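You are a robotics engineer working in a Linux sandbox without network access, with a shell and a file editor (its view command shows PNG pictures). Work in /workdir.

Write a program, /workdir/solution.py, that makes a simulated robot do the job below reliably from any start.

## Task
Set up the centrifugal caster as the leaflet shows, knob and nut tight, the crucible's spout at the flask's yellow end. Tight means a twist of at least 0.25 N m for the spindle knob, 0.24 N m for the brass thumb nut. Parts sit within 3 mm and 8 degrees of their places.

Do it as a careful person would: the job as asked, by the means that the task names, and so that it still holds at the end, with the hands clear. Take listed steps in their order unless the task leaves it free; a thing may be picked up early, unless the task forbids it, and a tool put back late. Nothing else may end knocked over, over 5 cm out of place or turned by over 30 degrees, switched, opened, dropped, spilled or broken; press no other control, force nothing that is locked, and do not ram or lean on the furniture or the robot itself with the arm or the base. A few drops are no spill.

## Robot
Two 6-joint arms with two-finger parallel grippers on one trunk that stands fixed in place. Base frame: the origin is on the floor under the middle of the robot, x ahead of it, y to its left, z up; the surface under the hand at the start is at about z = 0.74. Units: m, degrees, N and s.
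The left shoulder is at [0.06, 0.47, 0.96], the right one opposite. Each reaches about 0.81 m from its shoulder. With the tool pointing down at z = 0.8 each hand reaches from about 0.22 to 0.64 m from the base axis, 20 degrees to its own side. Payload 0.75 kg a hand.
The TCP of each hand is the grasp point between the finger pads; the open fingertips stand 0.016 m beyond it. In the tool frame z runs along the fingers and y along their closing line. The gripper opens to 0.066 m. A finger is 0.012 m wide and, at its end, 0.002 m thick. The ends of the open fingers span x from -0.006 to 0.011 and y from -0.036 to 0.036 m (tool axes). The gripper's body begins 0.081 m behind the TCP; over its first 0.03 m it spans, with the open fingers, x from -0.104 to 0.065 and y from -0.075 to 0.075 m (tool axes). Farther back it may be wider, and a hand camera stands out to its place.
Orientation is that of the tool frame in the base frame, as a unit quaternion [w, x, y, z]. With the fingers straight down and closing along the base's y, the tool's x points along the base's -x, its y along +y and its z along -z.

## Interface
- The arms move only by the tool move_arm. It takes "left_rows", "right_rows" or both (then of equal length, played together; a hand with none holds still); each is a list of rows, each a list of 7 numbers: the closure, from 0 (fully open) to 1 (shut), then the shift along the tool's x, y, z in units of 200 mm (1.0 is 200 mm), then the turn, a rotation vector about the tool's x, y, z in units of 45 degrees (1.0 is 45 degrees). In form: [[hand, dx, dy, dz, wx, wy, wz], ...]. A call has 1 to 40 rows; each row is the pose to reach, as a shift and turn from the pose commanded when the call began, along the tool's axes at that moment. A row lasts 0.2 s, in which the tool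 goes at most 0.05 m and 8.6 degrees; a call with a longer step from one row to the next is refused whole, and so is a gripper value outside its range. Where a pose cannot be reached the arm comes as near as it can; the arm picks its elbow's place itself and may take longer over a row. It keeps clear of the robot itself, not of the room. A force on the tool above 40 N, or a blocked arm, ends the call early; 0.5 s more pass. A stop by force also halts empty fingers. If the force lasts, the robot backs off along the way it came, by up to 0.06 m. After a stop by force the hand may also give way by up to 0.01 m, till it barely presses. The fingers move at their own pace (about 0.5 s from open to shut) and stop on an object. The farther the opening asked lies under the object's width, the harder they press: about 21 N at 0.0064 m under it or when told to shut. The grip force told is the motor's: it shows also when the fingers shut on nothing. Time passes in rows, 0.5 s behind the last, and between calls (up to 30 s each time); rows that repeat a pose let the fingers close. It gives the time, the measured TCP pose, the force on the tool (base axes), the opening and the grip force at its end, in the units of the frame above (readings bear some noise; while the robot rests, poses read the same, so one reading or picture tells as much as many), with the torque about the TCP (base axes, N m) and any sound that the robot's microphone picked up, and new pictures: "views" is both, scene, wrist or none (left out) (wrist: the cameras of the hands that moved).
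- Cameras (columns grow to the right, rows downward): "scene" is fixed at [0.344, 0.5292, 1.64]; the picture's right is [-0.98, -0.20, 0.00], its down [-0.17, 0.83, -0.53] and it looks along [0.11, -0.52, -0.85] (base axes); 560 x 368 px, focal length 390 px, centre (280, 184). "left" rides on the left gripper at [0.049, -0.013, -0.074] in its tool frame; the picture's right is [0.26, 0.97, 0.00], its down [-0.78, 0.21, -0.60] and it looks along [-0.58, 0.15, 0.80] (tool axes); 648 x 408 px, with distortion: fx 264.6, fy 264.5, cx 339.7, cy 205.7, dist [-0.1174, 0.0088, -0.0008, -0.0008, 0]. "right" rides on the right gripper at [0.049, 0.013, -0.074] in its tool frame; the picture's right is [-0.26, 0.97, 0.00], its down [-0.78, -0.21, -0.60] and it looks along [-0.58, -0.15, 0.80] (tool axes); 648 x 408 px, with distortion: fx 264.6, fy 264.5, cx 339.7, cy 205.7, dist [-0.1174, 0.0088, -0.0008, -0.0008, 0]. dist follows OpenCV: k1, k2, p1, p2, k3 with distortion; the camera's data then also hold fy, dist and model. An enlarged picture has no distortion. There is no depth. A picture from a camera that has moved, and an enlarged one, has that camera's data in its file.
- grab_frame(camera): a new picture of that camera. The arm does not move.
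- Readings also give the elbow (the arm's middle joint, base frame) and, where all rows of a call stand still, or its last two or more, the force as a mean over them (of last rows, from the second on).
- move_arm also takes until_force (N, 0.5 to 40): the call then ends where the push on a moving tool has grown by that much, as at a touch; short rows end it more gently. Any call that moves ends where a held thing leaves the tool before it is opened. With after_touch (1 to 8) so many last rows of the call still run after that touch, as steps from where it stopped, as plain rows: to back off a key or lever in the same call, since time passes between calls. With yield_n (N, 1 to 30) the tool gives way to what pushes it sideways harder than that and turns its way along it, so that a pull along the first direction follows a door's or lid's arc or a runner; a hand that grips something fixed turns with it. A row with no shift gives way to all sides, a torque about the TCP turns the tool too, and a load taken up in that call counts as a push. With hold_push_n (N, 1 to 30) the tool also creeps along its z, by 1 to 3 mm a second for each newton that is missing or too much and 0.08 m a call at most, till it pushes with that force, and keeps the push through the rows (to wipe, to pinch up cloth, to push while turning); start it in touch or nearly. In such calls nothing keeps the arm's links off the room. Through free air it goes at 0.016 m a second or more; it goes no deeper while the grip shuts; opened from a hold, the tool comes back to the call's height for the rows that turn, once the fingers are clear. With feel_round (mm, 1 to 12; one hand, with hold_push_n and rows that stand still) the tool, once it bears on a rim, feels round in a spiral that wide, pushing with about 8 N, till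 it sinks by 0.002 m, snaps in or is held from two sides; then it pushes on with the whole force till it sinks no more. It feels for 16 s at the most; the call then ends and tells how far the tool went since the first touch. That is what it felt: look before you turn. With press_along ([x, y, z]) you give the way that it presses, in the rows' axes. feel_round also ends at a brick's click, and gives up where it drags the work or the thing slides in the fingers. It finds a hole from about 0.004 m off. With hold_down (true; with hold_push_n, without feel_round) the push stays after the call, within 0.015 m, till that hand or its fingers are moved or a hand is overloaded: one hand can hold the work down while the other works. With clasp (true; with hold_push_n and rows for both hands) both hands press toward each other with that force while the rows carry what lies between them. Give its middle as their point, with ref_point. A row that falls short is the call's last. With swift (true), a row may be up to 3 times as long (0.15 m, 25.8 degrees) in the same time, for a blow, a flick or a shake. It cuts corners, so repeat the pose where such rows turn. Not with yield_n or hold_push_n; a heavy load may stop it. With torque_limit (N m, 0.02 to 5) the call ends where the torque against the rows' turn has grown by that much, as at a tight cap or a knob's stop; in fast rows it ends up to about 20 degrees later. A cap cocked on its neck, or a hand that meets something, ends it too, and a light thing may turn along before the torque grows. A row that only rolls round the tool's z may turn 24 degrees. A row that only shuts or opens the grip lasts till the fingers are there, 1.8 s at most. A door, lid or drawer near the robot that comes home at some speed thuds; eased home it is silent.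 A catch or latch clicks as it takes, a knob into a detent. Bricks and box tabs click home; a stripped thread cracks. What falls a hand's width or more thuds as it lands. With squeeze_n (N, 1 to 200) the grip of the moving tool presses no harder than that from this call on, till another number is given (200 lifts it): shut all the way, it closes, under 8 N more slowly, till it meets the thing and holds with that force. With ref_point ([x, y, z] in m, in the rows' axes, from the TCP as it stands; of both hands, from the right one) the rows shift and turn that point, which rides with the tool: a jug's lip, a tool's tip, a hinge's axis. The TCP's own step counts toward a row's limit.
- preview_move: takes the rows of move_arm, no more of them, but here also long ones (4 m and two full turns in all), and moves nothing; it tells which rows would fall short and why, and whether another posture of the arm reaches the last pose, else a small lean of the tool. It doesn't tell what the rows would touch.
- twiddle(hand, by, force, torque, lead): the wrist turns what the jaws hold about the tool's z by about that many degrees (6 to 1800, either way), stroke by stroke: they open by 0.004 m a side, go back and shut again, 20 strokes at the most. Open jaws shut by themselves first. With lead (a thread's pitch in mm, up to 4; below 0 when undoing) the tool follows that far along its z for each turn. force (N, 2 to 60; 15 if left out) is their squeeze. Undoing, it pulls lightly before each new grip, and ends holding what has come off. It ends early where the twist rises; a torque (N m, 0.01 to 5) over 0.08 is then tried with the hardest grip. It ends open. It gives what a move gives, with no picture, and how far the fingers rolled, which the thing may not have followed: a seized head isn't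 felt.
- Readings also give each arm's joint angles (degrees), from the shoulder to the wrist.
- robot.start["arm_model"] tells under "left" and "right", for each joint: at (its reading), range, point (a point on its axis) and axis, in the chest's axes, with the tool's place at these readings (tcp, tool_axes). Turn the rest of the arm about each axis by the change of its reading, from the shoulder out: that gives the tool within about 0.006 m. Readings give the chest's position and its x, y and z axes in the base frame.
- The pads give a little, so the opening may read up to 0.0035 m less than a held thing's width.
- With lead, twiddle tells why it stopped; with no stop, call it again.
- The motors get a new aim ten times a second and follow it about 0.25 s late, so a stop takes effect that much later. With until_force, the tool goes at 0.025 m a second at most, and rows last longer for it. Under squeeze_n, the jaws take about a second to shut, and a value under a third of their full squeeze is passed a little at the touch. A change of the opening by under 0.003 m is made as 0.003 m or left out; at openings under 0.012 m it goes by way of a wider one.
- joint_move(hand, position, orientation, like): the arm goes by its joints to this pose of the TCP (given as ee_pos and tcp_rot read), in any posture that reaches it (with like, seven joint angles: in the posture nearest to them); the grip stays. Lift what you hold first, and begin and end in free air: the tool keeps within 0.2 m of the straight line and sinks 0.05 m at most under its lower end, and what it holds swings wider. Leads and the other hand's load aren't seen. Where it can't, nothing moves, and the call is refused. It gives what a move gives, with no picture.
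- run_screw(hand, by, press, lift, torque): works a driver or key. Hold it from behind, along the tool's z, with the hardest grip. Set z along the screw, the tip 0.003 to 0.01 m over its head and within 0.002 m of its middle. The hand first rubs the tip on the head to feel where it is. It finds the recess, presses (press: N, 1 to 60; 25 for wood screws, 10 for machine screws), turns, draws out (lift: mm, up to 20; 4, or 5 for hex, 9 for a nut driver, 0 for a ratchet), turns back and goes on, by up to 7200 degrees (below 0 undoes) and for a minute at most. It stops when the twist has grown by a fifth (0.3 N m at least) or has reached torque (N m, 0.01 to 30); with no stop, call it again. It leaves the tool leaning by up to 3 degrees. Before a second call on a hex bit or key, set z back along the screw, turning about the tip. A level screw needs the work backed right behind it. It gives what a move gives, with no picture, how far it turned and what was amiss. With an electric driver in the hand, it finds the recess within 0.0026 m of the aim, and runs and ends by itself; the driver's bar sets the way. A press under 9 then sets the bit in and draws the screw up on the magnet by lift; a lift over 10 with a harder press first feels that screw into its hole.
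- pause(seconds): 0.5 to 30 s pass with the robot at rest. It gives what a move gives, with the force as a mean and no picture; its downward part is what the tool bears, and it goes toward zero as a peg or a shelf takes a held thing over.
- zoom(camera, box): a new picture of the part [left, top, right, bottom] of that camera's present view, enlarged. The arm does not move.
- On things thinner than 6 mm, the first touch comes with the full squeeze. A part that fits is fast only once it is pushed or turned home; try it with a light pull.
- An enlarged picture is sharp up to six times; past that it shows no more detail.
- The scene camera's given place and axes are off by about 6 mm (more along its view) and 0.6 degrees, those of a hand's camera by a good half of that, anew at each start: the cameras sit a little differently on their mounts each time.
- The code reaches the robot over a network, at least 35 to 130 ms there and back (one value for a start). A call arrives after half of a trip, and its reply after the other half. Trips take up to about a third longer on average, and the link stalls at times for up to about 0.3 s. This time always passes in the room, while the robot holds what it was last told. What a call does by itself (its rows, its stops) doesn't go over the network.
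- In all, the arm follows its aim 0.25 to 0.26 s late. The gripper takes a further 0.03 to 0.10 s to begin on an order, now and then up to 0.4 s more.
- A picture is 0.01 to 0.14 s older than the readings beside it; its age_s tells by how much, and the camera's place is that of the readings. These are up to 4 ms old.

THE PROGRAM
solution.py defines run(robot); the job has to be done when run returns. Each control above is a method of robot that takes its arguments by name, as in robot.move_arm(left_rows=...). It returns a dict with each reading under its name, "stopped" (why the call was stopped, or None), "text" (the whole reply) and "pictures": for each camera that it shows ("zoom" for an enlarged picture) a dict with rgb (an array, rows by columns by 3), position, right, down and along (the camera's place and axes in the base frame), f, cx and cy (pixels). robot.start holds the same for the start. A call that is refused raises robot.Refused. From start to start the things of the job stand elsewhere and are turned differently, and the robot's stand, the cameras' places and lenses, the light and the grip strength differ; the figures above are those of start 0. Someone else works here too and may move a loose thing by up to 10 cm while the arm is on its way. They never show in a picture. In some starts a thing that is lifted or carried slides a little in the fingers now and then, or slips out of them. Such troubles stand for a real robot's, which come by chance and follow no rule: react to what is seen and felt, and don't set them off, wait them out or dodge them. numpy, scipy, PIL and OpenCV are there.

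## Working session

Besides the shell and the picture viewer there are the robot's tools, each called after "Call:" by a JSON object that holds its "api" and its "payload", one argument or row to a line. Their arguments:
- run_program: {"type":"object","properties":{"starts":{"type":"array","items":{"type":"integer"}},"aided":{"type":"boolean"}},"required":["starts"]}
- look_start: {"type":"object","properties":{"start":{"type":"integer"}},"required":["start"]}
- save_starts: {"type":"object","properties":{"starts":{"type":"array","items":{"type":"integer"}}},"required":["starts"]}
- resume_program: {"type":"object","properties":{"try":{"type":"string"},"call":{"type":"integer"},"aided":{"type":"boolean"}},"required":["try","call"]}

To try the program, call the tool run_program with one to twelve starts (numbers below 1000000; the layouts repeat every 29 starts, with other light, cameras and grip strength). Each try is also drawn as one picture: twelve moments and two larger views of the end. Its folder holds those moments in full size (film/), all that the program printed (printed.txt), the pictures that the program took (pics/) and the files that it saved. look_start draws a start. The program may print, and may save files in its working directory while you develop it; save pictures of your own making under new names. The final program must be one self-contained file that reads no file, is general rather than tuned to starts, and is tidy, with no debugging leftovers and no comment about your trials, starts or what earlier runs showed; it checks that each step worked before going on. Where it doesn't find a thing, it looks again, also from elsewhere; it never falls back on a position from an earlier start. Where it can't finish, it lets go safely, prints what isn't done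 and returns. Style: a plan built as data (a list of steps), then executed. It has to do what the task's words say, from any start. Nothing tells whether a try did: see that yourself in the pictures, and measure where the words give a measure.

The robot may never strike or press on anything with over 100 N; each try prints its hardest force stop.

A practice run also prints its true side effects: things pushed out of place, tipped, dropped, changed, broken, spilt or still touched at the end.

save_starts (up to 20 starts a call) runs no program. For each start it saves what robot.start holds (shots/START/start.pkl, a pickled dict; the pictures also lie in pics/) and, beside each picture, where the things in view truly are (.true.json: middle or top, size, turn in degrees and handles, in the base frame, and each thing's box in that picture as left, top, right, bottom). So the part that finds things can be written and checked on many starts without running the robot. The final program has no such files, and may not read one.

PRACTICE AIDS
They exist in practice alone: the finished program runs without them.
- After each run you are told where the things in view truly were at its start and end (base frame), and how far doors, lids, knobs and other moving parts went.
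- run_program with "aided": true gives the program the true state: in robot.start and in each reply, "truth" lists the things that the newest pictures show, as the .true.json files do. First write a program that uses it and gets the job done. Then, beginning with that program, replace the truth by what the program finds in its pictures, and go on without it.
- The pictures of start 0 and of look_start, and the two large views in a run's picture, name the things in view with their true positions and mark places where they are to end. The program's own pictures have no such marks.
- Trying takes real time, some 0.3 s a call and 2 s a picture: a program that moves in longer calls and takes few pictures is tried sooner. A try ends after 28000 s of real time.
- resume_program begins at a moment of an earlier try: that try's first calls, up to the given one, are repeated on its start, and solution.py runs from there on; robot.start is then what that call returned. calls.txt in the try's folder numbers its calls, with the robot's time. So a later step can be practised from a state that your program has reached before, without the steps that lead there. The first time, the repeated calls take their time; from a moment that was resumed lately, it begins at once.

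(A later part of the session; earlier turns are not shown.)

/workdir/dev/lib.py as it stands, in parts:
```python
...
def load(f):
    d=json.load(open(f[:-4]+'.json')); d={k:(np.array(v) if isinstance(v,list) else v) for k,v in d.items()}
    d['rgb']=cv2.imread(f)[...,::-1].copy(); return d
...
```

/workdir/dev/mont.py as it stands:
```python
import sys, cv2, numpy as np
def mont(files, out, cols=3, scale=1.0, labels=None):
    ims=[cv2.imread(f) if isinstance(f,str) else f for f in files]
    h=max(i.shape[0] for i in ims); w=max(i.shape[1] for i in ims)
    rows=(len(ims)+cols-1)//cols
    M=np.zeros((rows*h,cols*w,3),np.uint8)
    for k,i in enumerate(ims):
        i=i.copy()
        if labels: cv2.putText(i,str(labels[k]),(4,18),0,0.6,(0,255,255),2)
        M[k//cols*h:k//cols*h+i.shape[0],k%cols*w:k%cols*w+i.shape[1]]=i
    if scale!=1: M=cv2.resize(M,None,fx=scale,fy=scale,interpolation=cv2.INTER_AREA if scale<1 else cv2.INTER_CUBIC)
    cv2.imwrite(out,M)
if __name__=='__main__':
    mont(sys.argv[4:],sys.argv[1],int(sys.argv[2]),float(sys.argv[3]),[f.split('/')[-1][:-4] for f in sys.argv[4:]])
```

```bash
cd /workdir; cat src/d_fit.py; cat dev/lib.py; cat dev/dims.py; cat dev/dims.json
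```

```text
# ------------------------------------------------------------------ fitting shapes to pictures

class Body:
    """A shape with its pose, in the room or, if held, in the tool frame."""

    def __init__(self, kind, T, held=False):
        self.kind, self.shape, self.T, self.held = kind, SHAPES[kind], T, held
        self.support = 0.0
        self.seen = 0


class Picture:
    """A picture without distortion; `mount` is its camera's pose on whatever carries it."""

    def __init__(self, data, mount=None):
        self.rgb, self.f, self.centre = data["rgb"], data["f"], np.array([data["cx"], data["cy"]]) - 0.5
        self.valid = np.ones(self.rgb.shape[:2], np.uint8)
        if data.get("dist") is not None:
            lens = np.array([[self.f, 0, self.centre[0]], [0, data["fy"], self.centre[1]], [0, 0, 1]])
            size = (int(self.rgb.shape[1] * 1.2), int(self.rgb.shape[0] * 1.2))
            self.centre = self.centre * 1.2
            flat = np.array([[self.f, 0, self.centre[0]], [0, self.f, self.centre[1]], [0, 0, 1]])
            maps = cv2.initUndistortRectifyMap(lens, np.array(data["dist"], float), None, flat, size, cv2.CV_32FC1)
            self.rgb = cv2.remap(self.rgb, *maps, cv2.INTER_CUBIC, borderMode=cv2.BORDER_REPLICATE)
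            self.valid = cv2.remap(self.valid, *maps, cv2.INTER_NEAREST)
        self.size = np.array(self.rgb.shape[1::-1])
        self.mount = np.eye(4) if mount is None else mount
        self.tone = np.log(self.rgb.astype(np.float32) + 25)
        self.blurs, self.ridges = {}, {}

    def project(self, points):
        return points[..., :2] / np.maximum(points[..., 2:], 0.005) * self.f + self.centre

    def shows(self, uv, border=3):
        inside = ((uv > border) & (uv < self.size - 1 - border)).all(-1)
        at = np.where(inside[..., None], uv, 0).astype(int)
        return inside & (self.valid[at[..., 1], at[..., 0]] > 0)

    def blurred(self, sigma):
        if sigma not in self.blurs:
            self.blurs[sigma] = cv2.GaussianBlur(self.tone, (0, 0), sigma)
        return self.blurs[sigma]

    def edges_across(self, uv, normal, stride, count):
        """The three clearest edges on a short line through each point: offsets and strengths."""
        image = self.blurred(0.7 * stride)
        line = uv[:, None] + (np.arange(-count - 2, count + 3) * stride)[:, None] * normal[:, None]
        side = normal[:, None, ::-1] * [-1, 1] * (1 + 0.5 * stride)
        profile = sum(cv2.remap(image, (line + k * side).astype(np.float32), None, cv2.INTER_LINEAR,
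                                borderMode=cv2.BORDER_REPLICATE) for k in (-1, 0, 1)) / 3
        slope = norm(profile[:, 2:] - profile[:, :-2])
        floor = max(0.012, 3.5 * np.percentile(slope, 30))
        a, b, c = slope[:, :-2], slope[:, 1:-1], slope[:, 2:]
        peaks = np.where((b > a) & (b >= c) & (b > floor), b, 0)
        offsets = (np.arange(-count, count + 1) + 0.5 * (c - a) / np.maximum(2 * b - a - c, 1e-6)) * stride
        best = np.argsort(-peaks, 1)[:, :3]
        peaks = np.take_along_axis(peaks, best, 1)
        return np.where(peaks > 0, np.take_along_axis(offsets, best, 1), 0), peaks ** 2 / (peaks ** 2 + (2.5 * floor) ** 2)

    def edge_maps(self, shrink):
        """Of the picture made smaller: how much of an edge each pixel is, in eight directions."""
        if shrink not in self.ridges:
            small = cv2.resize(self.tone, None, fx=1 / shrink, fy=1 / shrink, interpolation=cv2.INTER_AREA)
            gx, gy = cv2.Sobel(small, -1, 1, 0, scale=0.25), cv2.Sobel(small, -1, 0, 1, scale=0.25)
            xx, yy, xy = (gx * gx).sum(2), (gy * gy).sum(2), (gx * gy).sum(2)
            self.ridges[shrink] = [
                cv2.GaussianBlur((((xx - yy) * np.cos(a) + 2 * xy * np.sin(a)) / (xx + yy + 0.01))
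                                 .astype(np.float32).clip(-0.3), (0, 0), 0.8) for a in np.arange(8) * np.pi / 4]
        return self.ridges[shrink]


def camera_pose(data):
    axes = np.column_stack([data["right"], data["down"], data["along"]])
    return pose(data["position"], Rotation.from_matrix(axes).as_matrix())


def in_camera(picture, carrier, body):
    return inv(picture.mount) @ (body.T if body.held else inv(carrier) @ body.T)


def outline(picture, carrier, body, others=(), most=500):
    """The edge points of a body that the picture shows, with their pixels and normals there."""
    C = in_camera(picture, carrier, body)
    eye = inv(C)[:3, 3]
    edges = body.shape.facing(eye)
    points = apply(C, edges[:, :3])
    edges = edges[(points[:, 2] > 0.02) & picture.shows(picture.project(points))]
    edges = edges[np.linspace(0, len(edges), min(most, len(edges)), endpoint=False).astype(int)]
    edges = edges[~body.shape.hides(eye, edges[:, :3], -0.15 * MM)]
    for other in others:
        if other is not body and len(edges):
            back = inv(in_camera(picture, carrier, other))
            edges = edges[~other.shape.hides(back[:3, 3], apply(back @ C, edges[:, :3]), 0.8 * MM)]
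    uv = picture.project(apply(C, edges[:, :3]))
    along = unit(picture.project(apply(C, edges[:, :3] + 0.1 * MM * edges[:, 3:])) - uv)
    return edges[:, :3], uv, along[:, ::-1] * [-1, 1]


def best_shift(picture, uv, normal, reach, shrink):
    """The shift within `reach` pixels that lays an outline best on the picture's edges, and its score."""
    maps = picture.edge_maps(shrink)
    r = int(np.ceil(reach / shrink))
    rows, columns = maps[0].shape
    score = np.zeros((2 * r + 1, 2 * r + 1), np.float32)
    bins = np.round(np.arctan2(normal[:, 1], normal[:, 0]) * 8 / np.pi).astype(int) % 8
    for (u, v), k in zip(np.round((uv + 0.5) / shrink - 0.5).astype(int).tolist(), bins):
        u0, u1, v0, v1 = max(u - r, 0), min(u + r + 1, columns), max(v - r, 0), min(v + r + 1, rows)
        score[v0 - v + r:v1 - v + r, u0 - u + r:u1 - u + r] += maps[k][v0:v1, u0:u1]
    v, u = np.unravel_index(score.argmax(), score.shape)
    return np.array([u - r, v - r], float) * shrink, score.max() / max(len(uv), 1)


def fit(pictures, carrier, play, free, screens=(), reach=8.0, start=None):
    """Move bodies, and the carrier of the camera, till their edges lie on those of the pictures.

    `free` maps each body, and `play` the carrier, to how far it may be off along and about its own
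    axes. `screens` only hide things. Gives the carrier's pose and the covariance of all the poses.
    """
    bodies = list(free)
    expected = [carrier] + [body.T for body in bodies]
    carrier = carrier if start is None else start
    stiffness = 1 / np.maximum(np.concatenate([play] + list(free.values())), 1e-6) ** 2
    stages = [reach / 2.5 ** k for k in range(4) if reach / 2.5 ** k > 4.5] + [4.0]
    for span in stages:
        stride = max(1, round(span / 7))
        found = []
        for picture in pictures:
            for k, body in enumerate(bodies):
                points, uv, normal = outline(picture, carrier, body, bodies + list(screens))
                if len(points):
                    offsets, strength = picture.edges_across(uv, normal, stride, int(np.ceil(span / stride)))
                    found.append((picture, k, points, normal, (uv * normal).sum(1)[:, None] + offsets, strength))
        for width in np.geomspace(0.6 * span, max(0.7, 0.15 * span), 7):
            poses = [carrier] + [body.T for body in bodies]
            matrix = np.diag(stiffness)
            vector = stiffness * np.concatenate([between(T, E) for T, E in zip(poses, expected)])
            tally = np.zeros((len(bodies), 2))
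            for picture, k, points, normal, targets, strength in found:
                C = in_camera(picture, carrier, bodies[k])
                X = apply(C, points)
                miss = targets - (picture.project(X) * normal).sum(1)[:, None]
                share = strength * np.exp(-0.5 * (miss / width) ** 2)
                share *= strength / (share.sum(1, keepdims=True) + 0.15) / (1.5 * width) ** 2
                slope = np.c_[normal, -(normal * X[:, :2]).sum(1) / X[:, 2]] * picture.f / X[:, 2:]
                own, tool = slope @ C[:3, :3], slope @ picture.mount[:3, :3].T * (not bodies[k].held)
                J = np.c_[-tool, np.cross(tool, apply(picture.mount, X)), own, np.cross(points, own)]
                at = np.r_[0:6, 6 * k + 6:6 * k + 12]
                matrix[np.ix_(at, at)] += J.T @ (J * share.sum(1)[:, None])
                vector[at] += J.T @ (share * miss).sum(1)
                tally[k] += ((abs(miss) < 1.5) & (strength > 0)).any(1).sum(), len(points)
            change = np.linalg.solve(matrix, vector).reshape(-1, 6)
            carrier = carrier @ step(change[0])
            for body, x in zip(bodies, change[1:]):
                body.T = body.T @ step(x)
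    for body, (hits, count) in zip(bodies, tally):
        body.support, body.seen = hits / max(count, 1), int(count)
    return carrier, np.linalg.inv(matrix)


def slack(shift=0.0, lift=0.0, tilt=0.0, spin=0.0):
    """How far a pose may be off: mm across and along its z, degrees across and about its z."""
    return np.array([shift * MM, shift * MM, lift * MM, tilt * DEG, tilt * DEG, spin * DEG])


import glob,json,pickle,sys,os,time
sys.path.insert(0,'/workdir/dev')
from mont import mont
for _f in sorted(glob.glob('/workdir/src/*.py')): exec(compile(open(_f).read(),_f,'exec'),globals())
np.set_printoptions(precision=4,suppress=True,linewidth=180)
def load(f):
    d=json.load(open(f[:-4]+'.json')); d={k:(np.array(v) if isinstance(v,list) else v) for k,v in d.items()}
    d['rgb']=cv2.imread(f)[...,::-1].copy(); return d
def draw(pic,carrier,bodies,screens=(),s=2,gain=1.4):
    im=cv2.resize(np.clip(pic.rgb[...,::-1]*float(gain),0,255).astype(np.uint8),None,fx=s,fy=s,interpolation=cv2.INTER_CUBIC)
    cols=[(0,255,255),(255,0,255),(255,255,0),(0,128,255),(0,255,0)]
    for k,b in enumerate(bodies):
        _,uv,_=outline(pic,carrier,b,list(bodies)+list(screens),900)
        for u,v in (uv+.5)*s-.5: cv2.circle(im,(int(u*16),int(v*16)),12 if s>1 else 6,cols[k%5],-1,cv2.LINE_AA if s>1 else 8,4)
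    return im
def backproj(d,uv,z):
    C=camera_pose(d); uv=np.array(uv,float); r=np.c_[(uv-[d['cx'],d['cy']])/d['f'],np.ones(len(uv))]@C[:3,:3].T
    return C[:3,3]+r*((z-C[2,3])/r[:,2])[:,None]
def runlog(run):
    L=pickle.load(open(f'/workdir/runs/{run}/log.pkl','rb')); fs=sorted(glob.glob(f'/workdir/runs/{run}/pics/*_zoom.png'),key=lambda f:int(f.split('/')[-1].split('_')[0])); k=0; last=L[0][2]
    for n,a,r in L:
        if 'left_ee_pos' in r: last=r
        if n=='zoom': r['file']=fs[k]; r['last']=last; k+=1
    return L
def rpose(r,h): return pose(r[h+'_ee_pos'],Rotation.from_quat(r[h+'_tcp_rot'],scalar_first=True).as_matrix())
from lib import *
import lib
from scipy.spatial import cKDTree
from types import SimpleNamespace as NS
def pin(s,x,y,r,z0,z1,cr,cz,sides=24): return s.lathe([(r,z0),(r,z1-cz),(r-cr,z1)],x,y,sides)
def base(d):
    s=Shape(3)
    s.loft([oblong(-d.px+e,d.px-e,-d.py+e,d.py-e,z,d.pr-e*0.9) for e,z in ((d.pe,0),(0.3*d.pe,0.3*d.pe),(0,d.pe),(0,d.pz-d.pe),(0.3*d.pe,d.pz-0.3*d.pe),(d.pe,d.pz))],soft=range(6))
    s.lathe([(d.dr0,d.pz),(d.dr,d.dz),(d.dr2,d.dz2),(d.dr3,d.dz3)],soft=(1,2,3))
    s.spacing=1.5
    s.lathe([(d.hr,d.dz3),(d.hr,d.hz-d.hc),(d.hr-d.hc,d.hz)],sides=32,soft=(0,))
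    s.spacing=1
    s.lathe([(d.kr,d.hz),(d.kr,d.kz),(d.sr,d.kz+1.5)],sides=24,soft=(1,2))
    pin(s,0,0,d.sr,d.kz,d.sz,d.sc,d.scz); pin(s,d.nx,0,d.nr,d.hz,d.nz,d.nc,d.ncz)
    for a in (-1,1):
        for b in (-1,1): s.mark(circle(d.wr,d.pz+0.3,a*d.wx,b*d.wy,16))
    return s
def arm(d):
    s=Shape(3)
    s.box(d.x0,d.x0+332,-d.w,d.w,0,d.t).box(d.ex,d.x0+332,-d.ew,d.ew,d.t,d.ez)
    s.spacing=1
    s.mark(circle(d.hr,d.t)).mark(circle(d.gr,d.t,d.gx,0,24))
    pin(s,d.sx,0,d.sr,d.t,d.sz,d.sc,d.scz)
    for x,y in ((d.p1,0),(d.p2,0),(d.p3,d.py),(d.p3,-d.py)): pin(s,x,y,d.pr,d.t,d.pz,d.pc,d.pcz,16)
    return s
def ring(d): return Shape().lathe([(d.r,0),(d.r,d.h)],sides=int(d.n),crease=25).mark(circle(d.hole,d.h))
def knob(d): return Shape().lathe([(d.r,d.z0),(d.r,d.h)],sides=8).mark(circle(d.hole,d.h)).lathe([(12,0),(12,d.z0)],drawn=False)
def jaws(d,gap=65.8):
    s=Shape()
    for a in (-1,1):
        g=gap/2
        f=Shape().loft([[(x0,a*(g+i),z),(x1,a*(g+i),z+dz),(x1+e,a*(g+t),z+dz),(x0,a*(g+t),z)] for x0,x1,t,z,e,i,dz in ((d.a0,d.a1,d.at,d.az,0,d.ai,d.adz),(d.b0,d.b1,d.bt,-34,d.be,d.bi,0))])
        f.line((d.cx,a*(g+.6*d.ai+.4*d.bi),d.cz),(d.c0,a*(g+d.bi),-34),(0,-a,0),(0,-a,0)).line((d.cx,a*(g+.6*d.ai+.4*d.bi),d.cz),(d.c1,a*(g+d.bi),-34),(0,-a,0),(0,-a,0))
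        f.loft([[(x0,a*g,z),(x1,a*g,z),(x2,a*(g+5),z),(x2,a*(g+t),z),(x0,a*(g+t),z)] for x0,x1,x2,t,z in ((-11,19,19.1,21,-34),(-14,22,28,40,-46),(-18,25,33,40,-62))],drawn=False)
        s.edges=np.vstack([s.edges,f.edges]); s.solids+=f.solids
    return s
def carriage(d):
    s=Shape()
    s.box(-d.x,d.x,-d.y,d.y,0,d.f,drawn=False)
    for a in (-1,1):
        s.box(*sorted((a*d.ix,a*d.x)),-d.y,d.y,0,d.h,drawn=False).box(-d.x,d.x,*sorted((a*d.iy,a*d.y)),0,d.h,drawn=False)
        s.mark(circle(d.hr,d.f,a*d.hx,0,20))
    s.edges=np.vstack([s.edges,Shape().box(-d.x,d.x,-d.y,d.y,0.3,d.h).edges])
    s.mark(oblong(-d.ix,d.ix,-d.iy,d.iy,d.h)).mark(oblong(-d.ix+.3,d.ix-.3,-d.iy+.3,d.iy-.3,d.f))
    return s
def cradle(d):
    s=Shape()
    s.box(-d.x,d.x,-d.v,d.v,0,d.f,drawn=False)
    for a in (-1,1):
        s.loft([[(x,a*y,z) for y,z in ((d.v,0),(d.y,0),(d.y,d.h),(d.t,d.h),(d.v,d.f))] for x in (-d.x,d.x)],crease=20)
        s.mark(circle(d.hr,d.f,0,a*d.hy,20))
        s.line((a*d.x,-d.v,d.f),(a*d.x,d.v,d.f),UP,(a,0,0)).line((a*d.x,-d.v,0),(a*d.x,d.v,0),-UP,(a,0,0))
    s.edges=s.edges[(abs(abs(s.edges[:,1])-d.v*MM)>1e-7)|(s.edges[:,2]>(d.f-.01)*MM)]
    return s
def crucible(d):
    s=Shape()
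    s.loft([oblong(-d.x+e,d.x-e,-d.y+e,d.y-e,z,d.r-e*.5) for e,z in ((d.e0,0),(d.e1,d.z1),(0,d.z2),(d.e3,d.h))],soft=range(4))
    s.mark(oblong(-d.x+d.w,d.x-d.w,-d.y+d.w,d.y-d.w,d.h-.3,d.ri))
    s.loft([circle(r,x,0,d.sz,24)[:,[2,0,1]] for r,x in ((d.sr0,d.x-1),(d.sr,d.sx-d.sc),(d.sr-d.sc,d.sx))],soft=range(3))
    return s
def flask(d):
    s=Shape()
    s.loft([circle(d.r,x,0,25,48)[:,[2,0,1]] for x in (-d.l,d.l)])
    for x in (d.b0,d.b1):
        c=circle(d.r+.1,x,0,25,48)[:,[2,0,1]]
        for a,b in zip(c,np.roll(c,-1,0)): n=unit((a+b)/2-(x,0,25)); s.line(a,b,n,n)
    s.mark(circle(d.ri,-d.l,0,25,48)[:,[2,0,1]],(-1,0,0)).mark(circle(d.ri,d.l,0,25,48)[:,[2,0,1]],(1,0,0))
    return s
MAKE=dict(base=base,arm=arm,collar=ring,knob=knob,jaws=jaws,nut=ring,large=ring,small=ring,carriage=carriage,cradle=cradle,crucible=crucible,flask=flask)
D=dict(base=dict(px=80,py=70,pr=3,pe=2.5,pz=8,dr0=62,dr=62,dz=38,dr2=58,dz2=44,dr3=48,dz3=48,hr=35,hz=58,hc=1,kr=6,kz=66,sr=5,sz=96,sc=1,scz=1.2,nx=24,nr=3,nz=66,nc=1,ncz=1.5,wr=4,wx=67,wy=57),
 arm=dict(x0=-150,w=20,ew=20,t=10,ex=174,ez=66,hr=6.5,gr=3.5,gx=24,sx=-122,sr=4,sz=60,sc=1,scz=1.2,p1=50,p2=81,p3=138,py=11,pr=2.5,pz=16,pc=1,pcz=1.5),
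 collar=dict(r=16,h=10,n=48,hole=5.5),jaws=dict(az=16,adz=0,ai=0,bi=0,a0=-2.3,a1=7.5,at=1.2,b0=-11,b1=19,bt=20,be=0,cx=3.5,cz=-4,c0=-2,c1=11.5),knob=dict(z0=6,r=21,h=20,n=8,hole=5.3),nut=dict(r=15.5,h=14,n=12,hole=4.3),large=dict(r=26,h=12,n=48,hole=4.5),small=dict(r=20,h=12,n=48,hole=4.5),
 carriage=dict(x=31.7,y=24.7,h=15.7,f=6,ix=27,iy=20,hr=3,hx=15.5),cradle=dict(x=20,y=28,h=25,t=25,v=11,f=8,hr=3,hy=11),
 crucible=dict(x=26,y=19,r=10,h=36,e0=3,e1=1,z1=3,z2=33,e3=1.5,w=4.5,ri=6,sz=24,sr0=8,sr=8,sx=40,sc=2),
 flask=dict(r=25,l=30,b0=-28,b1=-21,ri=23))
if os.path.exists('/workdir/dev/dims.json'):
    for k,v in json.load(open('/workdir/dev/dims.json')).items(): D.setdefault(k,{}).update(v)
def mk(k,**o): return MAKE[k](NS(**{**D[k],**o}))
lib.SHAPES=SHAPES={k:mk(k) for k in MAKE}
def locate(pic,car,b,reach,shrink,yaws=(0,),others=()):
    best=None;T0=b.T
    for y in yaws:
        b.T=T0@pose(R=rz(y*DEG)); _,uv,n=outline(pic,car,b,others,150); sh,sc=best_shift(pic,uv,n,reach,shrink)
        if best is None or sc>best[0]: best=(sc,sh,b.T)
    sc,sh,T=best; C=car@pic.mount; z=apply(inv(C),T[:3,3])[2]
    b.T=pose(C[:3,:3]@np.r_[sh*z/pic.f,0])@T; return sc
def refine(obs,kind,names,rounds=4,prior=2.0,width=1.2,free=slack(20,20,10,10),anchor=False):
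    """obs: (pic,carrier,body,screens)"""
    for it in range(rounds):
        s0=SHAPES[kind]=mk(kind); tree=cKDTree(s0.edges[:,:3]); dP=[]
        for n in names:
            for e in (1e-3,-1e-3):
                s1=mk(kind,**{n:D[kind][n]+e})
                if s1.edges.shape==s0.edges.shape: dP.append((s1.edges[:,:3]-s0.edges[:,:3])/e); break
        dP=np.array(dP); keep=[]; H=np.eye(len(names))/prior**2; g=np.zeros(len(names)); w=width*(2 if it<rounds//2 else 1)
        for pic,car,b,scr in obs:
            b.shape=s0
            if not anchor: fit([pic],car,slack(),{b:free},scr,6)
            P,uv,n=outline(pic,car,b,scr,1500); off,st=pic.edges_across(uv,n,1,8)
            sh=st*np.exp(-.5*(off/w)**2); sh*=st/(sh.sum(1,keepdims=True)+.15)
            C=in_camera(pic,car,b);X=apply(C,P); sl=np.c_[n,-(n*X[:,:2]).sum(1)/X[:,2]]*pic.f/X[:,2:]@C[:3,:3]
            J=np.c_[sl,np.cross(P,sl),np.einsum('knj,nj->nk',dP[:,tree.query(P)[1]],sl)]
            A=J.T@(J*sh.sum(1)[:,None]); v=J.T@(sh*off).sum(1); A[:6,:6]+=np.diag(1/np.maximum(free,1e-7)**2)
            if anchor: v[:6]+=between(b.T,np.eye(4))/free**2; keep.append((b,A,v))
            K=A[6:,:6]@np.linalg.inv(A[:6,:6]); H+=A[6:,6:]-K@A[:6,6:]; g+=v[6:]-K@v[:6]
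        x=np.linalg.solve(H,g)
        for b,A,v in keep: b.T=b.T@step(np.linalg.solve(A[:6,:6],v[:6]-A[:6,6:]@x))
        for n,e in zip(names,x): D[kind][n]=round(float(D[kind][n]+e),3)
    SHAPES[kind]=mk(kind)
    for o in obs:o[2].shape=SHAPES[kind]
    print(kind,' '.join(f'{n}={D[kind][n]:.2f}({s:.2f})' for n,s in zip(names,np.sqrt(np.diag(np.linalg.inv(H))))),'sup',np.round([o[2].support for o in obs],2))
def savedims(): json.dump(D,open('/workdir/dev/dims.json','w'))
NAMES={'caster arm':'arm','spindle collar':'collar','large counterweight':'large','small counterweight':'small','crucible carriage':'carriage','crucible':'crucible','flask cradle':'cradle','plaster flask':'flask','spindle knob':'knob','brass thumb nut':'nut'}
def truepose(t):
    k=NAMES[t['name']]; T=pose([*t['centre'][:2],t['foot_top_z'][0]],rz(t['yaw']*DEG))
    if k=='arm': T=T@pose([-(D['arm']['x0']+166)*MM,0,0])
    if k=='crucible': T=T@pose([-7*MM,0,0])
    if k=='flask': T[2,3]=t['centre'][2]-0.025; T=T@pose(R=rz(90*DEG))
    return T
{"base": {"px": 80, "py": 70, "pr": 3, "pe": 2.5, "pz": 10, "dr0": 62.3, "dr": 61, "dz": 43, "dr2": 59.6, "dz2": 45.6, "dr3": 48.0, "dz3": 50, "hr": 36.3, "hz": 62, "hc": 0.8, "kr": 5.8, "kz": 70.5, "sr": 5, "sz": 100, "sc": 1, "scz": 1.2, "nx": 24, "nr": 3, "nz": 71, "nc": 1, "ncz": 1.5, "wr": 4, "wx": 67.8, "wy": 57.8}, "arm": {"x0": -150, "w": 20, "ew": 20, "t": 12, "ex": 177, "ez": 66, "hr": 6.2, "gr": 3.5, "gx": 24, "sx": -120, "sr": 4, "sz": 64.5, "sc": 1, "scz": 1.2, "p1": 52, "p2": 84, "p3": 142, "py": 11, "pr": 3, "pz": 19, "pc": 1, "pcz": 1.5}, "collar": {"r": 16, "h": 10.112, "n": 48, "hole": 5.488}, "jaws": {"az": 14.9, "adz": 0.112, "ai": -0.061, "bi": 4.947, "a0": -1.29, "a1": 8.72, "at": 1.406, "b0": -18.990000000000002, "b1": 17.86, "bt": 23.682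, "be": 0, "cx": 1.98, "cz": -2.425, "c0": -9.1, "c1": 8.38}, "knob": {"z0": 5.903, "r": 20.951, "h": 20, "n": 8, "hole": 5.268}, "nut": {"r": 16.096, "h": 14, "n": 12, "hole": 4.442}, "large": {"r": 26, "h": 11.968, "n": 48, "hole": 4.586}, "small": {"r": 20, "h": 12, "n": 48, "hole": 4.5}, "carriage": {"x": 31.7, "y": 24.66, "h": 15.685, "f": 8.41, "ix": 27.596, "iy": 20.611, "hr": 3.601, "hx": 15.915}, "cradle": {"x": 19.9, "y": 28, "h": 24.209, "t": 25.997, "v": 9.646, "f": 7.809, "hr": 4.02, "hy": 11.424}, "crucible": {"x": 25.919, "y": 19, "r": 10.748, "h": 35.188, "e0": 2.181, "e1": -0.146, "z1": 4.362, "z2": 32.947, "e3": 2.102, "w": 4.5, "ri": 6.0, "sz": 25.005, "sr0": 8.009, "sr": 8.007, "sx": 40.065, "sc": 2.098}, "flask": {"r": 25, "l": 29.763, "b0": -27.717, "b1": -20.553, "ri": 23.576}}
```

```bash
cd /workdir; cat dev/core0.py; cat dev/e4.py; cat dev/tr.py; cat dev/mont.py
```

```text
import numpy as np, cv2, pickle, time, sys
from scipy.spatial.transform import Rotation as Rot
np.set_printoptions(precision=4,suppress=True,linewidth=170)
SIDE={'left':-1.0,'right':1.0}
UPPER,FORE,HAND,KINK=0.3059,0.3,0.1997,np.radians(11.31)
LIM=np.radians([[-175,175],[-104,70],[2,178],[-175,175],[-105,126],[-175,175]])
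RC=np.array([[0,0,1.],[0,1,0],[-1,0,0]])
def rx(a): c,s=np.cos(a),np.sin(a); return np.array([[1,0,0],[0,c,-s],[0,s,c]])
def ry(a): c,s=np.cos(a),np.sin(a); return np.array([[c,0,s],[0,1,0],[-s,0,c]])
def rz(a): c,s=np.cos(a),np.sin(a); return np.array([[c,-s,0],[s,c,0],[0,0,1]])
def rv(v): return Rot.from_rotvec(v).as_matrix()
def lg(R): return Rot.from_matrix(R).as_rotvec()
def pose(R=None,p=(0,0,0)):
    T=np.eye(4); T[:3,3]=p
    if R is not None: T[:3,:3]=R
    return T
inv=np.linalg.inv
def shoulder(h): return np.array([0.06,-0.47*SIDE[h],0.96])
def fk(h,q):
    s=SIDE[h]; R0=rz(s*q[0]); p=shoulder(h)+R0@ry(q[1]+KINK)@[0,0,UPPER]
    R=R0@ry(q[1]+q[2]-np.pi/2); p=p+R[:,0]*FORE
    R=R@rx(s*q[3])@ry(q[4])@rx(s*q[5]); return pose(R@RC,p+R[:,0]*HAND)
def ik(h,T):
    s=SIDE[h]; w=T[:3,3]-HAND*T[:3,2]-shoulder(h); d=np.linalg.norm(w)
    if d>UPPER+FORE-1e-4: return None
    psi=np.arctan2(w[1],w[0]); a=np.arctan2(np.hypot(w[0],w[1]),w[2])
    q1=a-np.arccos((UPPER**2+d*d-FORE**2)/(2*UPPER*d))-KINK
    q2=np.pi-np.arccos((UPPER**2+FORE**2-d*d)/(2*UPPER*FORE))+KINK
    M=(rz(psi)@ry(q1+q2-np.pi/2)).T@T[:3,:3]@RC.T
    return np.array([s*psi,q1,q2,s*np.arctan2(M[1,0],-M[2,0]),np.arccos(np.clip(M[0,0],-1,1)),s*np.arctan2(M[0,1],M[0,2])])
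DOWN=np.diag([-1.,1,-1])
def tool(h,p,yaw=None,lean=0):
    d=np.array(p)-shoulder(h); psi=np.arctan2(d[1],d[0])
    yaw=psi if yaw is None else np.radians(yaw)
    return pose(rz(psi)@ry(-np.radians(lean))@rz(yaw-psi)@DOWN,p)
def reach(h,p,yaw=None,dmax=0.585):
    for lean in range(0,70):
        T=tool(h,p,yaw,lean)
        if np.linalg.norm(T[:3,3]-HAND*T[:3,2]-shoulder(h))<dmax: return T
def rpose(r,h): return pose(Rot.from_quat(r[h+'_tcp_rot'],scalar_first=True).as_matrix(),r[h+'_ee_pos'])
def rq(r,h): return np.radians(np.array(r[h+'_joint angles'])[[0,1,3,4,5,6]])
class Rec:
    def __init__(s,robot): s.robot=robot; s.log=[('start',{},s.strip(robot.start))]; s.start=robot.start; s.Refused=robot.Refused; s.cmd={h:rpose(robot.start,h) for h in SIDE}; s.grip={h:0. for h in SIDE}; sys.stdout=open('log.txt','w',buffering=1)
    def strip(s,r):
        r=dict(r); r['pictures']={c:{k:v for k,v in p.items() if k!='rgb'} for c,p in r.get('pictures',{}).items()}; return r
    def __getattr__(s,n):
        def f(**k):
            r=getattr(s.robot,n)(**k); s.log.append((n,k,s.strip(r))); return r
        return f
    def save(s): pickle.dump(s.log,open('log.pkl','wb'))
    def jm(s,h,T):
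        r=s.joint_move(hand=h,position=T[:3,3].tolist(),orientation=Rot.from_matrix(T[:3,:3]).as_quat(scalar_first=True).tolist(),like=np.insert(np.degrees(ik(h,T)),2,0).tolist()); s.cmd[h]=T; return r
    def mv(s,h,T,step=0.03,turn=7,hold=0,grip=None,**k):
        if grip is not None: s.grip[h]=grip
        D=inv(s.cmd[h])@T; w=lg(D[:3,:3]); n=int(max(1,np.ceil(np.linalg.norm(D[:3,3])/step),np.ceil(np.degrees(np.linalg.norm(w))/turn)))
        rows=[[s.grip[h],*(D[:3,3]*t/0.2),*(np.degrees(w)*t/45)] for t in list(np.arange(1,n+1)/n)+[1]*hold]
        r=s.move_arm(**{h+'_rows':[[float(x) for x in a] for a in rows]},**k); s.cmd[h]=T; return r
def run(robot):
    R=Rec(robot)
    try: main(R)
    finally: R.save()
MOUNT={'left':pose(rv([-0.544,-0.4175,1.264]),[0.0485,-0.0128,-0.0746]),'right':pose(rv([-0.45,-0.582,1.7585]),[0.0485,0.0132,-0.0743])}
def zoomat(R,h,r,p,rad):
    if h=='scene':
        pic=R.start['pictures']['scene']; C=pose(np.c_[pic['right'],pic['down'],pic['along']],pic['position'])
    else: pic=R.start['pictures'][h]; C=rpose(r,h)@MOUNT[h]
    X=(inv(C)@np.r_[p,1]); z=X[2]; x,y=X[:2]/z
    r2=x*x+y*y; k=1-0.1174*r2+0.0088*r2*r2 if 'dist' in pic else 1
    u,v=pic['cx']+pic['f']*x*k,pic['cy']+pic['f']*y*k; s=rad*pic['f']/z
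    H,W=pic['rgb'].shape[:2]
    return R.zoom(camera=h,box=[int(max(0,u-s*1.55)),int(max(0,v-s)),int(min(W,u+s*1.55)),int(min(H,v+s))])
def tag(R,t): R.log[-1][2]['tag']=t
def jac(h,q):
    T=fk(h,q);J=np.zeros((6,6))
    for j in range(6):
        U=fk(h,q+np.eye(6)[j]*1e-6);J[:3,j]=(U[:3,3]-T[:3,3])/1e-6;J[3:,j]=lg(U[:3,:3]@T[:3,:3].T)/1e-6
    return J
def main(R):
    h='left'; cam=R.start['pictures']['scene']['position']; p=np.array([0.55,0.2,1.0])
    for d in (0.59,0.595,0.6,0.603,0.605):
        T=tool(h,shoulder(h)+[d*0.8,-d*0.6,-HAND]); D=inv(R.cmd[h])@T
        print(d,R.preview_move(left_rows=[[0,*(D[:3,3]/0.2),*(np.degrees(lg(D[:3,:3]))/45)]])['text'])
    v=cam-p+[0.1,0,0]; v/=np.linalg.norm(v); z=np.array([1,-0.3,0.]); z-=v*(z@v); z/=np.linalg.norm(z)
    for Rm in (np.c_[np.cross(v,z),v,z],np.c_[-v,np.cross(z,-v),z],np.c_[v,np.cross(z,v),z]):
        T=pose(Rm,p); print(np.degrees(ik(h,T))); R.jm(h,T); r=R.pause(seconds=1); zoomat(R,'scene',r,p-0.1*z,0.15)
import json,sys,pickle
def truth(i):
    T=[]
    for c in ['scene','left','right']:
        for t in json.load(open(f'/workdir/shots/{i}/pics/000_{c}.true.json'))['things']:
            if not any(u['name']==t['name'] and u['centre']==t['centre'] for u in T): T.append(t)
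    return T
if __name__=='__main__':
  for i in range(31):
    T=truth(i)
    d=pickle.load(open(f'/workdir/shots/{i}/start.pkl','rb'))
    print(i,' '.join(f"{t['name'].split()[0][:2]+t['name'].split()[-1][:3]}({t['centre'][0]:.2f},{t['centre'][1]:.2f}{','+str(int(t['yaw'])) if t['name'] in ('caster arm',) else ''})" for t in T), T[0]['foot_top_z'][0])
import sys, cv2, numpy as np
def mont(files, out, cols=3, scale=1.0, labels=None):
    ims=[cv2.imread(f) if isinstance(f,str) else f for f in files]
    h=max(i.shape[0] for i in ims); w=max(i.shape[1] for i in ims)
    rows=(len(ims)+cols-1)//cols
    M=np.zeros((rows*h,cols*w,3),np.uint8)
    for k,i in enumerate(ims):
        i=i.copy()
        if labels: cv2.putText(i,str(labels[k]),(4,18),0,0.6,(0,255,255),2)
        M[k//cols*h:k//cols*h+i.shape[0],k%cols*w:k%cols*w+i.shape[1]]=i
    if scale!=1: M=cv2.resize(M,None,fx=scale,fy=scale,interpolation=cv2.INTER_AREA if scale<1 else cv2.INTER_CUBIC)
    cv2.imwrite(out,M)
if __name__=='__main__':
    mont(sys.argv[4:],sys.argv[1],int(sys.argv[2]),float(sys.argv[3]),[f.split('/')[-1][:-4] for f in sys.argv[4:]])
```

View /workdir/runs/008_start0/pics/008_zoom.png

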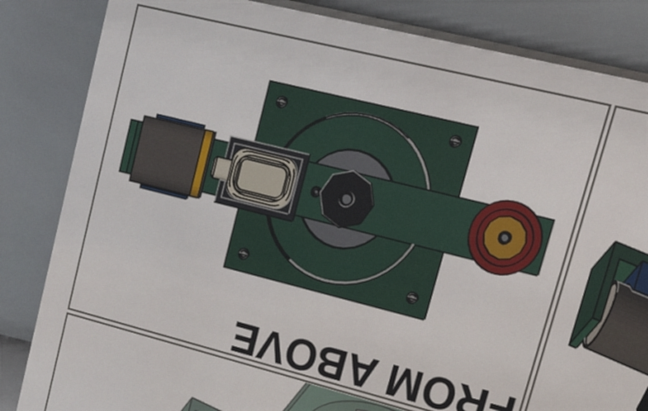

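View /workdir/start0/pics/000_scene.png

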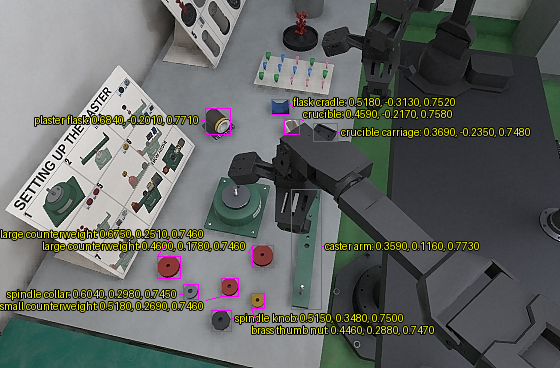

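```bash
cd /workdir; python3 dev/tr.py; cat shots/0/pics/000_scene.true.json | python3 -c "
import json,sys
d=json.load(sys.stdin)
print({k:v for k,v in d.items() if k!='things'})
for t in d['things']: print(t)"; ls runs/008_start0/pics/ | head -60
```

```text
0 caarm(0.36,0.12,-87) spcol(0.60,0.30) lacou(0.46,0.18) lacou(0.68,0.25) smcou(0.52,0.27) crcar(0.37,-0.23) crcru(0.46,-0.22) flcra(0.52,-0.31) plfla(0.68,-0.20) spkno(0.52,0.35) brnut(0.45,0.29) 0.74
1 caarm(0.35,-0.23,-88) spcol(0.48,0.04) lacou(0.60,0.20) lacou(0.56,0.05) smcou(0.37,0.05) crcar(0.46,-0.26) crcru(0.49,-0.36) flcra(0.65,-0.11) plfla(0.61,-0.33) spkno(0.36,0.17) brnut(0.28,0.09) pirin(0.45,-0.56) grrin(0.50,-0.56) pirin(0.40,-0.56) grrin(0.55,-0.56) pirin(0.35,-0.56) 0.74
2 caarm(0.28,-0.03,-94) spcol(0.32,0.19) lacou(0.53,0.25) lacou(0.64,0.14) smcou(0.52,0.16) crcar(0.43,-0.23) crcru(0.47,-0.32) flcra(0.39,-0.11) plfla(0.60,-0.21) spkno(0.34,0.29) brnut(0.39,0.18) pirin(0.35,-0.47) pirin(0.40,-0.47) 0.74
3 caarm(0.34,-0.01,-89) spcol(0.35,0.23) lacou(0.65,0.14) lacou(0.47,0.16) smcou(0.58,0.28) crcar(0.57,-0.20) crcru(0.36,-0.33) flcra(0.51,-0.38) plfla(0.47,-0.18) spkno(0.40,0.30) brnut(0.32,0.32) flres(0.47,-0.18) pirin(0.40,-0.47) 0.74
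4 caarm(0.24,-0.02,-98) spcol(0.45,0.26) lacou(0.47,0.17) lacou(0.35,0.11) smcou(0.37,0.27) crcar(0.41,-0.22) crcru(0.31,-0.27) flcra(0.29,-0.37) plfla(0.52,-0.23) spkno(0.49,0.33) brnut(0.23,0.29) flres(0.52,-0.23) lelea(0.67,0.05) pirin(0.35,-0.47) pirin(0.30,-0.47) pirin(0.40,-0.47) 0.74
5 caarm(0.25,0.04,-90) spcol(0.31,0.03) lacou(0.57,0.11) lacou(0.37,0.17) smcou(0.34,0.26) crcar(0.31,-0.29) crcru(0.34,-0.18) flcra(0.58,-0.09) plfla(0.48,-0.31) spkno(0.47,0.29) brnut(0.25,0.28) flres(0.48,-0.31) pirin(0.35,-0.47) pirin(0.30,-0.47) pirin(0.40,-0.47) grrin(0.45,-0.47) 0.74
6 caarm(0.59,0.16,105) spcol(0.38,0.29) lacou(0.27,0.33) lacou(0.53,0.39) smcou(0.33,0.11) crcar(0.37,-0.09) crcru(0.35,-0.25) flcra(0.56,-0.14) plfla(0.46,-0.20) spkno(0.41,0.38) brnut(0.44,0.30) flres(0.46,-0.20) pirin(0.35,-0.41) pirin(0.30,-0.41) pirin(0.40,-0.41) grrin(0.45,-0.41) 0.74
7 caarm(0.30,0.09,-89) spcol(0.36,0.17) lacou(0.56,0.41) lacou(0.59,0.29) smcou(0.39,0.26) crcar(0.33,-0.13) crcru(0.32,-0.28) flcra(0.39,-0.04) plfla(0.61,-0.13) spkno(0.47,0.38) brnut(0.31,0.37) flres(0.61,-0.13) pirin(0.35,-0.36) pirin(0.40,-0.36) grrin(0.35,-0.41) blrin(0.40,-0.41) 0.74
8 caarm(0.34,0.01,-86) spcol(0.49,0.29) lacou(0.49,0.19) lacou(0.64,0.18) smcou(0.50,-0.09) crcar(0.31,-0.27) crcru(0.41,-0.34) flcra(0.49,-0.21) plfla(0.59,-0.26) spkno(0.41,0.23) brnut(0.31,0.25) pirin(0.35,-0.41) pirin(0.40,-0.41) pirin(0.45,-0.41) 0.74
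9 caarm(0.39,-0.09,-91) spcol(0.44,0.20) lacou(0.33,0.13) lacou(0.52,0.16) smcou(0.66,0.13) crcar(0.67,-0.12) crcru(0.48,-0.29) flcra(0.38,-0.34) plfla(0.61,-0.29) spkno(0.49,0.29) brnut(0.40,0.25) pirin(0.40,-0.47) flres(0.61,-0.29) pirin(0.45,-0.47) pirin(0.50,-0.47) grrin(0.40,-0.52) 0.74
10 caarm(0.51,-0.06,172) spcol(0.41,0.10) lacou(0.39,0.21) lacou(0.63,0.35) smcou(0.64,0.21) crcar(0.67,-0.22) crcru(0.45,-0.27) flcra(0.39,-0.18) plfla(0.56,-0.23) spkno(0.55,0.20) brnut(0.39,0.33) 0.74
11 caarm(0.53,0.13,179) spcol(0.35,0.02) lacou(0.59,0.22) lacou(0.58,0.30) smcou(0.36,0.23) crcar(0.42,-0.07) crcru(0.36,-0.34) flcra(0.38,-0.20) plfla(0.47,-0.24) spkno(0.44,0.32) brnut(0.46,0.25) flres(0.47,-0.24) pirin(0.40,-0.47) knnut(0.57,0.67) pirin(0.45,-0.47) pirin(0.50,-0.47) 0.74
12 caarm(0.28,0.08,-92) spcol(0.38,0.18) lacou(0.37,0.30) lacou(0.57,0.25) smcou(0.60,0.16) crcar(0.56,-0.10) crcru(0.34,-0.15) flcra(0.48,-0.31) plfla(0.44,-0.16) spkno(0.50,0.33) brnut(0.29,0.29) flres(0.44,-0.16) pirin(0.35,-0.41) pirin(0.40,-0.41) pirin(0.45,-0.41) 0.74
13 caarm(0.33,0.10,88) lacou(0.46,0.26) lacou(0.54,0.26) smcou(0.64,0.25) crcar(0.51,-0.09) crcru(0.31,-0.16) flcra(0.64,-0.14) plfla(0.47,-0.24) spkno(0.42,0.36) brnut(0.35,0.34) flres(0.47,-0.24) pirin(0.35,-0.41) pirin(0.40,-0.41) grrin(0.35,-0.47) blrin(0.40,-0.47) 0.74
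14 caarm(0.32,-0.02,-82) spcol(0.40,0.06) lacou(0.62,0.14) lacou(0.51,-0.20) smcou(0.41,-0.14) crcar(0.69,-0.30) crcru(0.38,-0.36) flcra(0.62,-0.19) plfla(0.53,-0.33) spkno(0.46,0.16) brnut(0.43,0.25) flres(0.53,-0.33) pirin(0.35,-0.52) pirin(0.40,-0.52) pirin(0.45,-0.52) grrin(0.35,-0.56) 0.74
15 caarm(0.30,-0.11,-98) spcol(0.36,0.24) lacou(0.47,0.10) lacou(0.60,0.18) smcou(0.58,0.08) crcar(0.38,-0.36) crcru(0.46,-0.33) flcra(0.31,-0.44) plfla(0.59,-0.29) spkno(0.37,0.16) brnut(0.27,0.29) flres(0.59,-0.29) pirin(0.35,-0.52) pirin(0.40,-0.52) 0.74
16 caarm(0.29,-0.20,105) spcol(0.53,0.12) lacou(0.32,0.07) lacou(0.47,0.04) smcou(0.59,-0.06) crcar(0.26,-0.44) crcru(0.38,-0.47) flcra(0.47,-0.28) plfla(0.52,-0.38) spkno(0.33,0.16) brnut(0.24,0.17) flres(0.52,-0.38) pirin(0.30,-0.56) pirin(0.35,-0.56) pirin(0.40,-0.56) 0.74
17 caarm(0.38,0.04,97) spcol(0.64,0.12) lacou(0.50,0.19) lacou(0.38,0.27) smcou(0.63,0.24) crcar(0.36,-0.32) crcru(0.37,-0.23) flcra(0.56,-0.10) plfla(0.55,-0.25) spkno(0.46,0.27) brnut(0.37,0.37) flres(0.55,-0.25) pirin(0.40,-0.41) pirin(0.45,-0.41) pirin(0.50,-0.41) 0.74
18 caarm(0.39,-0.15,8) spcol(0.43,0.14) lacou(0.34,0.12) lacou(0.28,-0.01) smcou(0.46,0.20) crcar(0.48,-0.38) crcru(0.37,-0.28) flcra(0.28,-0.32) plfla(0.52,-0.27) spkno(0.37,0.28) brnut(0.26,0.23) flres(0.52,-0.27) pirin(0.35,-0.47) pirin(0.40,-0.47) grrin(0.45,-0.47) pirin(0.30,-0.47) 0.74
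19 caarm(0.41,0.02,-81) spcol(0.48,0.25) lacou(0.38,0.24) lacou(0.51,0.17) smcou(0.65,0.16) crcar(0.51,-0.12) crcru(0.45,-0.31) flcra(0.65,-0.30) plfla(0.53,-0.22) spkno(0.61,0.28) brnut(0.46,0.32) flres(0.53,-0.22) 0.74
20 caarm(0.34,0.01,-83) spcol(0.35,0.29) lacou(0.44,0.12) lacou(0.60,0.27) smcou(0.54,0.18) crcar(0.59,-0.13) crcru(0.47,-0.23) flcra(0.48,-0.10) plfla(0.65,-0.27) spkno(0.49,0.35) brnut(0.41,0.32) pirin(0.40,-0.41) grrin(0.40,-0.47) blrin(0.45,-0.47) grrin(0.55,-0.41) flres(0.65,-0.27) 0.74
21 caarm(0.29,-0.08,90) spcol(0.38,0.03) lacou(0.67,0.21) lacou(0.59,0.10) smcou(0.50,0.05) crcar(0.41,-0.26) crcru(0.38,-0.39) flcra(0.37,-0.06) plfla(0.56,-0.41) spkno(0.39,0.18) brnut(0.31,0.22) knnut(0.53,0.56) uphal(0.57,0.65) knnut(0.61,0.56) flres(0.56,-0.41) pirin(0.35,-0.56) 0.74
22 caarm(0.25,0.01,103) spcol(0.44,0.10) lacou(0.59,0.24) lacou(0.37,0.09) smcou(0.56,0.14) crcar(0.25,-0.23) crcru(0.29,-0.44) flcra(0.34,-0.25) plfla(0.53,-0.29) spkno(0.38,0.25) brnut(0.29,0.21) flres(0.53,-0.29) pirin(0.35,-0.52) pirin(0.30,-0.52) lelea(0.74,-0.16) pirin(0.40,-0.52) 0.74
23 caarm(0.39,-0.15,-86) spcol(0.61,0.15) lacou(0.53,0.16) lacou(0.41,0.09) smcou(0.41,0.19) crcar(0.62,-0.20) crcru(0.52,-0.42) flcra(0.51,-0.20) plfla(0.49,-0.32) spkno(0.55,0.26) brnut(0.42,0.28) flres(0.49,-0.32) pirin(0.40,-0.52) pirin(0.45,-0.52) pirin(0.50,-0.52) grrin(0.40,-0.56) 0.74
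24 caarm(0.30,-0.15,-90) spcol(0.29,0.07) lacou(0.36,0.12) lacou(0.38,0.03) smcou(0.57,-0.15) crcar(0.31,-0.39) crcru(0.39,-0.46) flcra(0.40,-0.24) plfla(0.46,-0.35) spkno(0.45,0.19) brnut(0.26,0.16) flres(0.46,-0.35) pirin(0.35,-0.56) pirin(0.40,-0.56) pirin(0.30,-0.56) grrin(0.45,-0.56) 0.74
25 caarm(0.31,-0.01,-97) spcol(0.32,0.22) lacou(0.46,0.30) lacou(0.51,0.21) smcou(0.40,-0.05) crcar(0.46,-0.17) crcru(0.30,-0.29) flcra(0.54,-0.08) plfla(0.65,-0.22) spkno(0.53,0.33) brnut(0.33,0.31) pirin(0.35,-0.41) pirin(0.40,-0.41) pirin(0.45,-0.41) grrin(0.50,-0.41) grrin(0.35,-0.47) 0.74
26 caarm(0.36,-0.00,-89) spcol(0.49,0.19) lacou(0.34,0.36) lacou(0.66,0.30) smcou(0.54,0.25) crcar(0.46,-0.09) crcru(0.49,-0.29) flcra(0.44,0.12) plfla(0.65,-0.16) spkno(0.41,0.25) brnut(0.35,0.24) pirin(0.40,-0.41) pirin(0.45,-0.41) flres(0.65,-0.16) pirin(0.50,-0.41) 0.74
27 caarm(0.39,-0.02,-84) spcol(0.62,0.32) lacou(0.42,0.20) lacou(0.59,0.20) smcou(0.38,0.39) crcar(0.59,-0.09) crcru(0.39,-0.29) flcra(0.48,-0.17) plfla(0.67,-0.25) spkno(0.52,0.30) brnut(0.40,0.30) 0.74
28 caarm(0.35,0.14,-114) spcol(0.46,0.36) lacou(0.64,0.41) lacou(0.56,0.30) smcou(0.63,0.20) crcar(0.56,-0.01) crcru(0.32,-0.10) flcra(0.60,-0.13) plfla(0.45,-0.15) spkno(0.34,0.35) brnut(0.28,0.40) flres(0.45,-0.15) pirin(0.35,-0.32) pirin(0.40,-0.32) pirin(0.45,-0.32) grrin(0.35,-0.36) 0.74
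29 caarm(0.36,0.12,-87) spcol(0.60,0.30) lacou(0.46,0.18) lacou(0.68,0.25) smcou(0.52,0.27) crcar(0.37,-0.23) crcru(0.46,-0.22) flcra(0.52,-0.31) plfla(0.68,-0.20) spkno(0.52,0.35) brnut(0.45,0.29) pirin(0.40,-0.41) pirin(0.45,-0.41) pirin(0.50,-0.41) grrin(0.40,-0.47) blrin(0.45,-0.47) 0.74
30 caarm(0.35,-0.23,-88) spcol(0.48,0.04) lacou(0.60,0.20) lacou(0.56,0.05) smcou(0.37,0.05) crcar(0.46,-0.26) crcru(0.49,-0.36) flcra(0.65,-0.11) plfla(0.61,-0.33) spkno(0.36,0.17) brnut(0.28,0.09) 0.74
{'time_s': 0.0}
{'name': 'caster arm', 'centre': [0.359, 0.116, 0.773], 'size': [0.332, 0.04, 0.066], 'yaw': -87.0, 'tilt': 0, 'foot_top_z': [0.74, 0.806], 'box': [291, 189, 321, 309]}
{'name': 'spindle collar', 'centre': [0.604, 0.298, 0.745], 'size': [0.032, 0.032, 0.01], 'yaw': -92.0, 'tilt': 0, 'foot_top_z': [0.74, 0.75], 'box': [183, 284, 198, 299]}
{'name': 'large counterweight', 'centre': [0.46, 0.178, 0.746], 'size': [0.052, 0.052, 0.012], 'yaw': 74.0, 'tilt': 0, 'foot_top_z': [0.74, 0.752], 'box': [252, 245, 273, 267]}
{'name': 'large counterweight', 'centre': [0.675, 0.251, 0.746], 'size': [0.052, 0.052, 0.012], 'yaw': 68.0, 'tilt': 0, 'foot_top_z': [0.74, 0.752], 'box': [157, 256, 180, 278]}
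{'name': 'small counterweight', 'centre': [0.518, 0.269, 0.746], 'size': [0.04, 0.04, 0.012], 'yaw': 152.0, 'tilt': 0, 'foot_top_z': [0.74, 0.752], 'box': [221, 278, 238, 296]}
{'name': 'crucible carriage', 'centre': [0.369, -0.235, 0.748], 'size': [0.064, 0.05, 0.016], 'yaw': 160.0, 'tilt': 0, 'foot_top_z': [0.74, 0.756], 'box': [313, 123, 337, 141]}
{'name': 'crucible', 'centre': [0.459, -0.217, 0.758], 'size': [0.066, 0.038, 0.036], 'yaw': 124.0, 'tilt': 0, 'foot_top_z': [0.74, 0.776], 'box': [284, 119, 299, 134]}
{'name': 'flask cradle', 'centre': [0.518, -0.313, 0.752], 'size': [0.04, 0.056, 0.025], 'yaw': 103.0, 'tilt': 0, 'foot_top_z': [0.74, 0.765], 'box': [271, 99, 289, 114]}
{'name': 'plaster flask', 'centre': [0.684, -0.201, 0.771], 'size': [0.05, 0.05, 0.06], 'yaw': -126.0, 'tilt': 90, 'foot_top_z': [0.745, 0.797], 'box': [205, 108, 230, 134]}
{'name': 'spindle knob', 'centre': [0.515, 0.348, 0.75], 'size': [0.042, 0.042, 0.02], 'yaw': 70.0, 'tilt': 0, 'foot_top_z': [0.74, 0.76], 'box': [211, 310, 231, 331]}
{'name': 'brass thumb nut', 'centre': [0.446, 0.288, 0.747], 'size': [0.031, 0.031, 0.014], 'yaw': -137.0, 'tilt': 0, 'foot_top_z': [0.74, 0.754], 'box': [251, 293, 264, 308]}
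000_left.json
000_left.png
000_right.json
000_right.png
000_scene.json
000_scene.png
004_left.json
004_left.png
005_zoom.json
005_zoom.png
007_zoom.json
007_zoom.png
008_zoom.json
008_zoom.png
011_left.json
011_left.png
012_zoom.json
012_zoom.png
013_zoom.json
013_zoom.png
017_left.json
017_left.png
018_zoom.json
018_zoom.png
022_left.json
022_left.png
023_zoom.json
023_zoom.png
026_left.json
026_left.png
027_zoom.json
027_zoom.png
031_left.json
031_left.png
032_zoom.json
032_zoom.png
036_left.json
036_left.png
037_zoom.json
037_zoom.png
040_left.json
040_left.png
041_zoom.json
041_zoom.png
045_left.json
045_left.png
046_zoom.json
046_zoom.png
051_right.json
051_right.png
052_zoom.json
052_zoom.png
056_right.json
056_right.png
057_zoom.json
057_zoom.png
060_right.json
060_right.png
061_zoom.json
061_zoom.png
```

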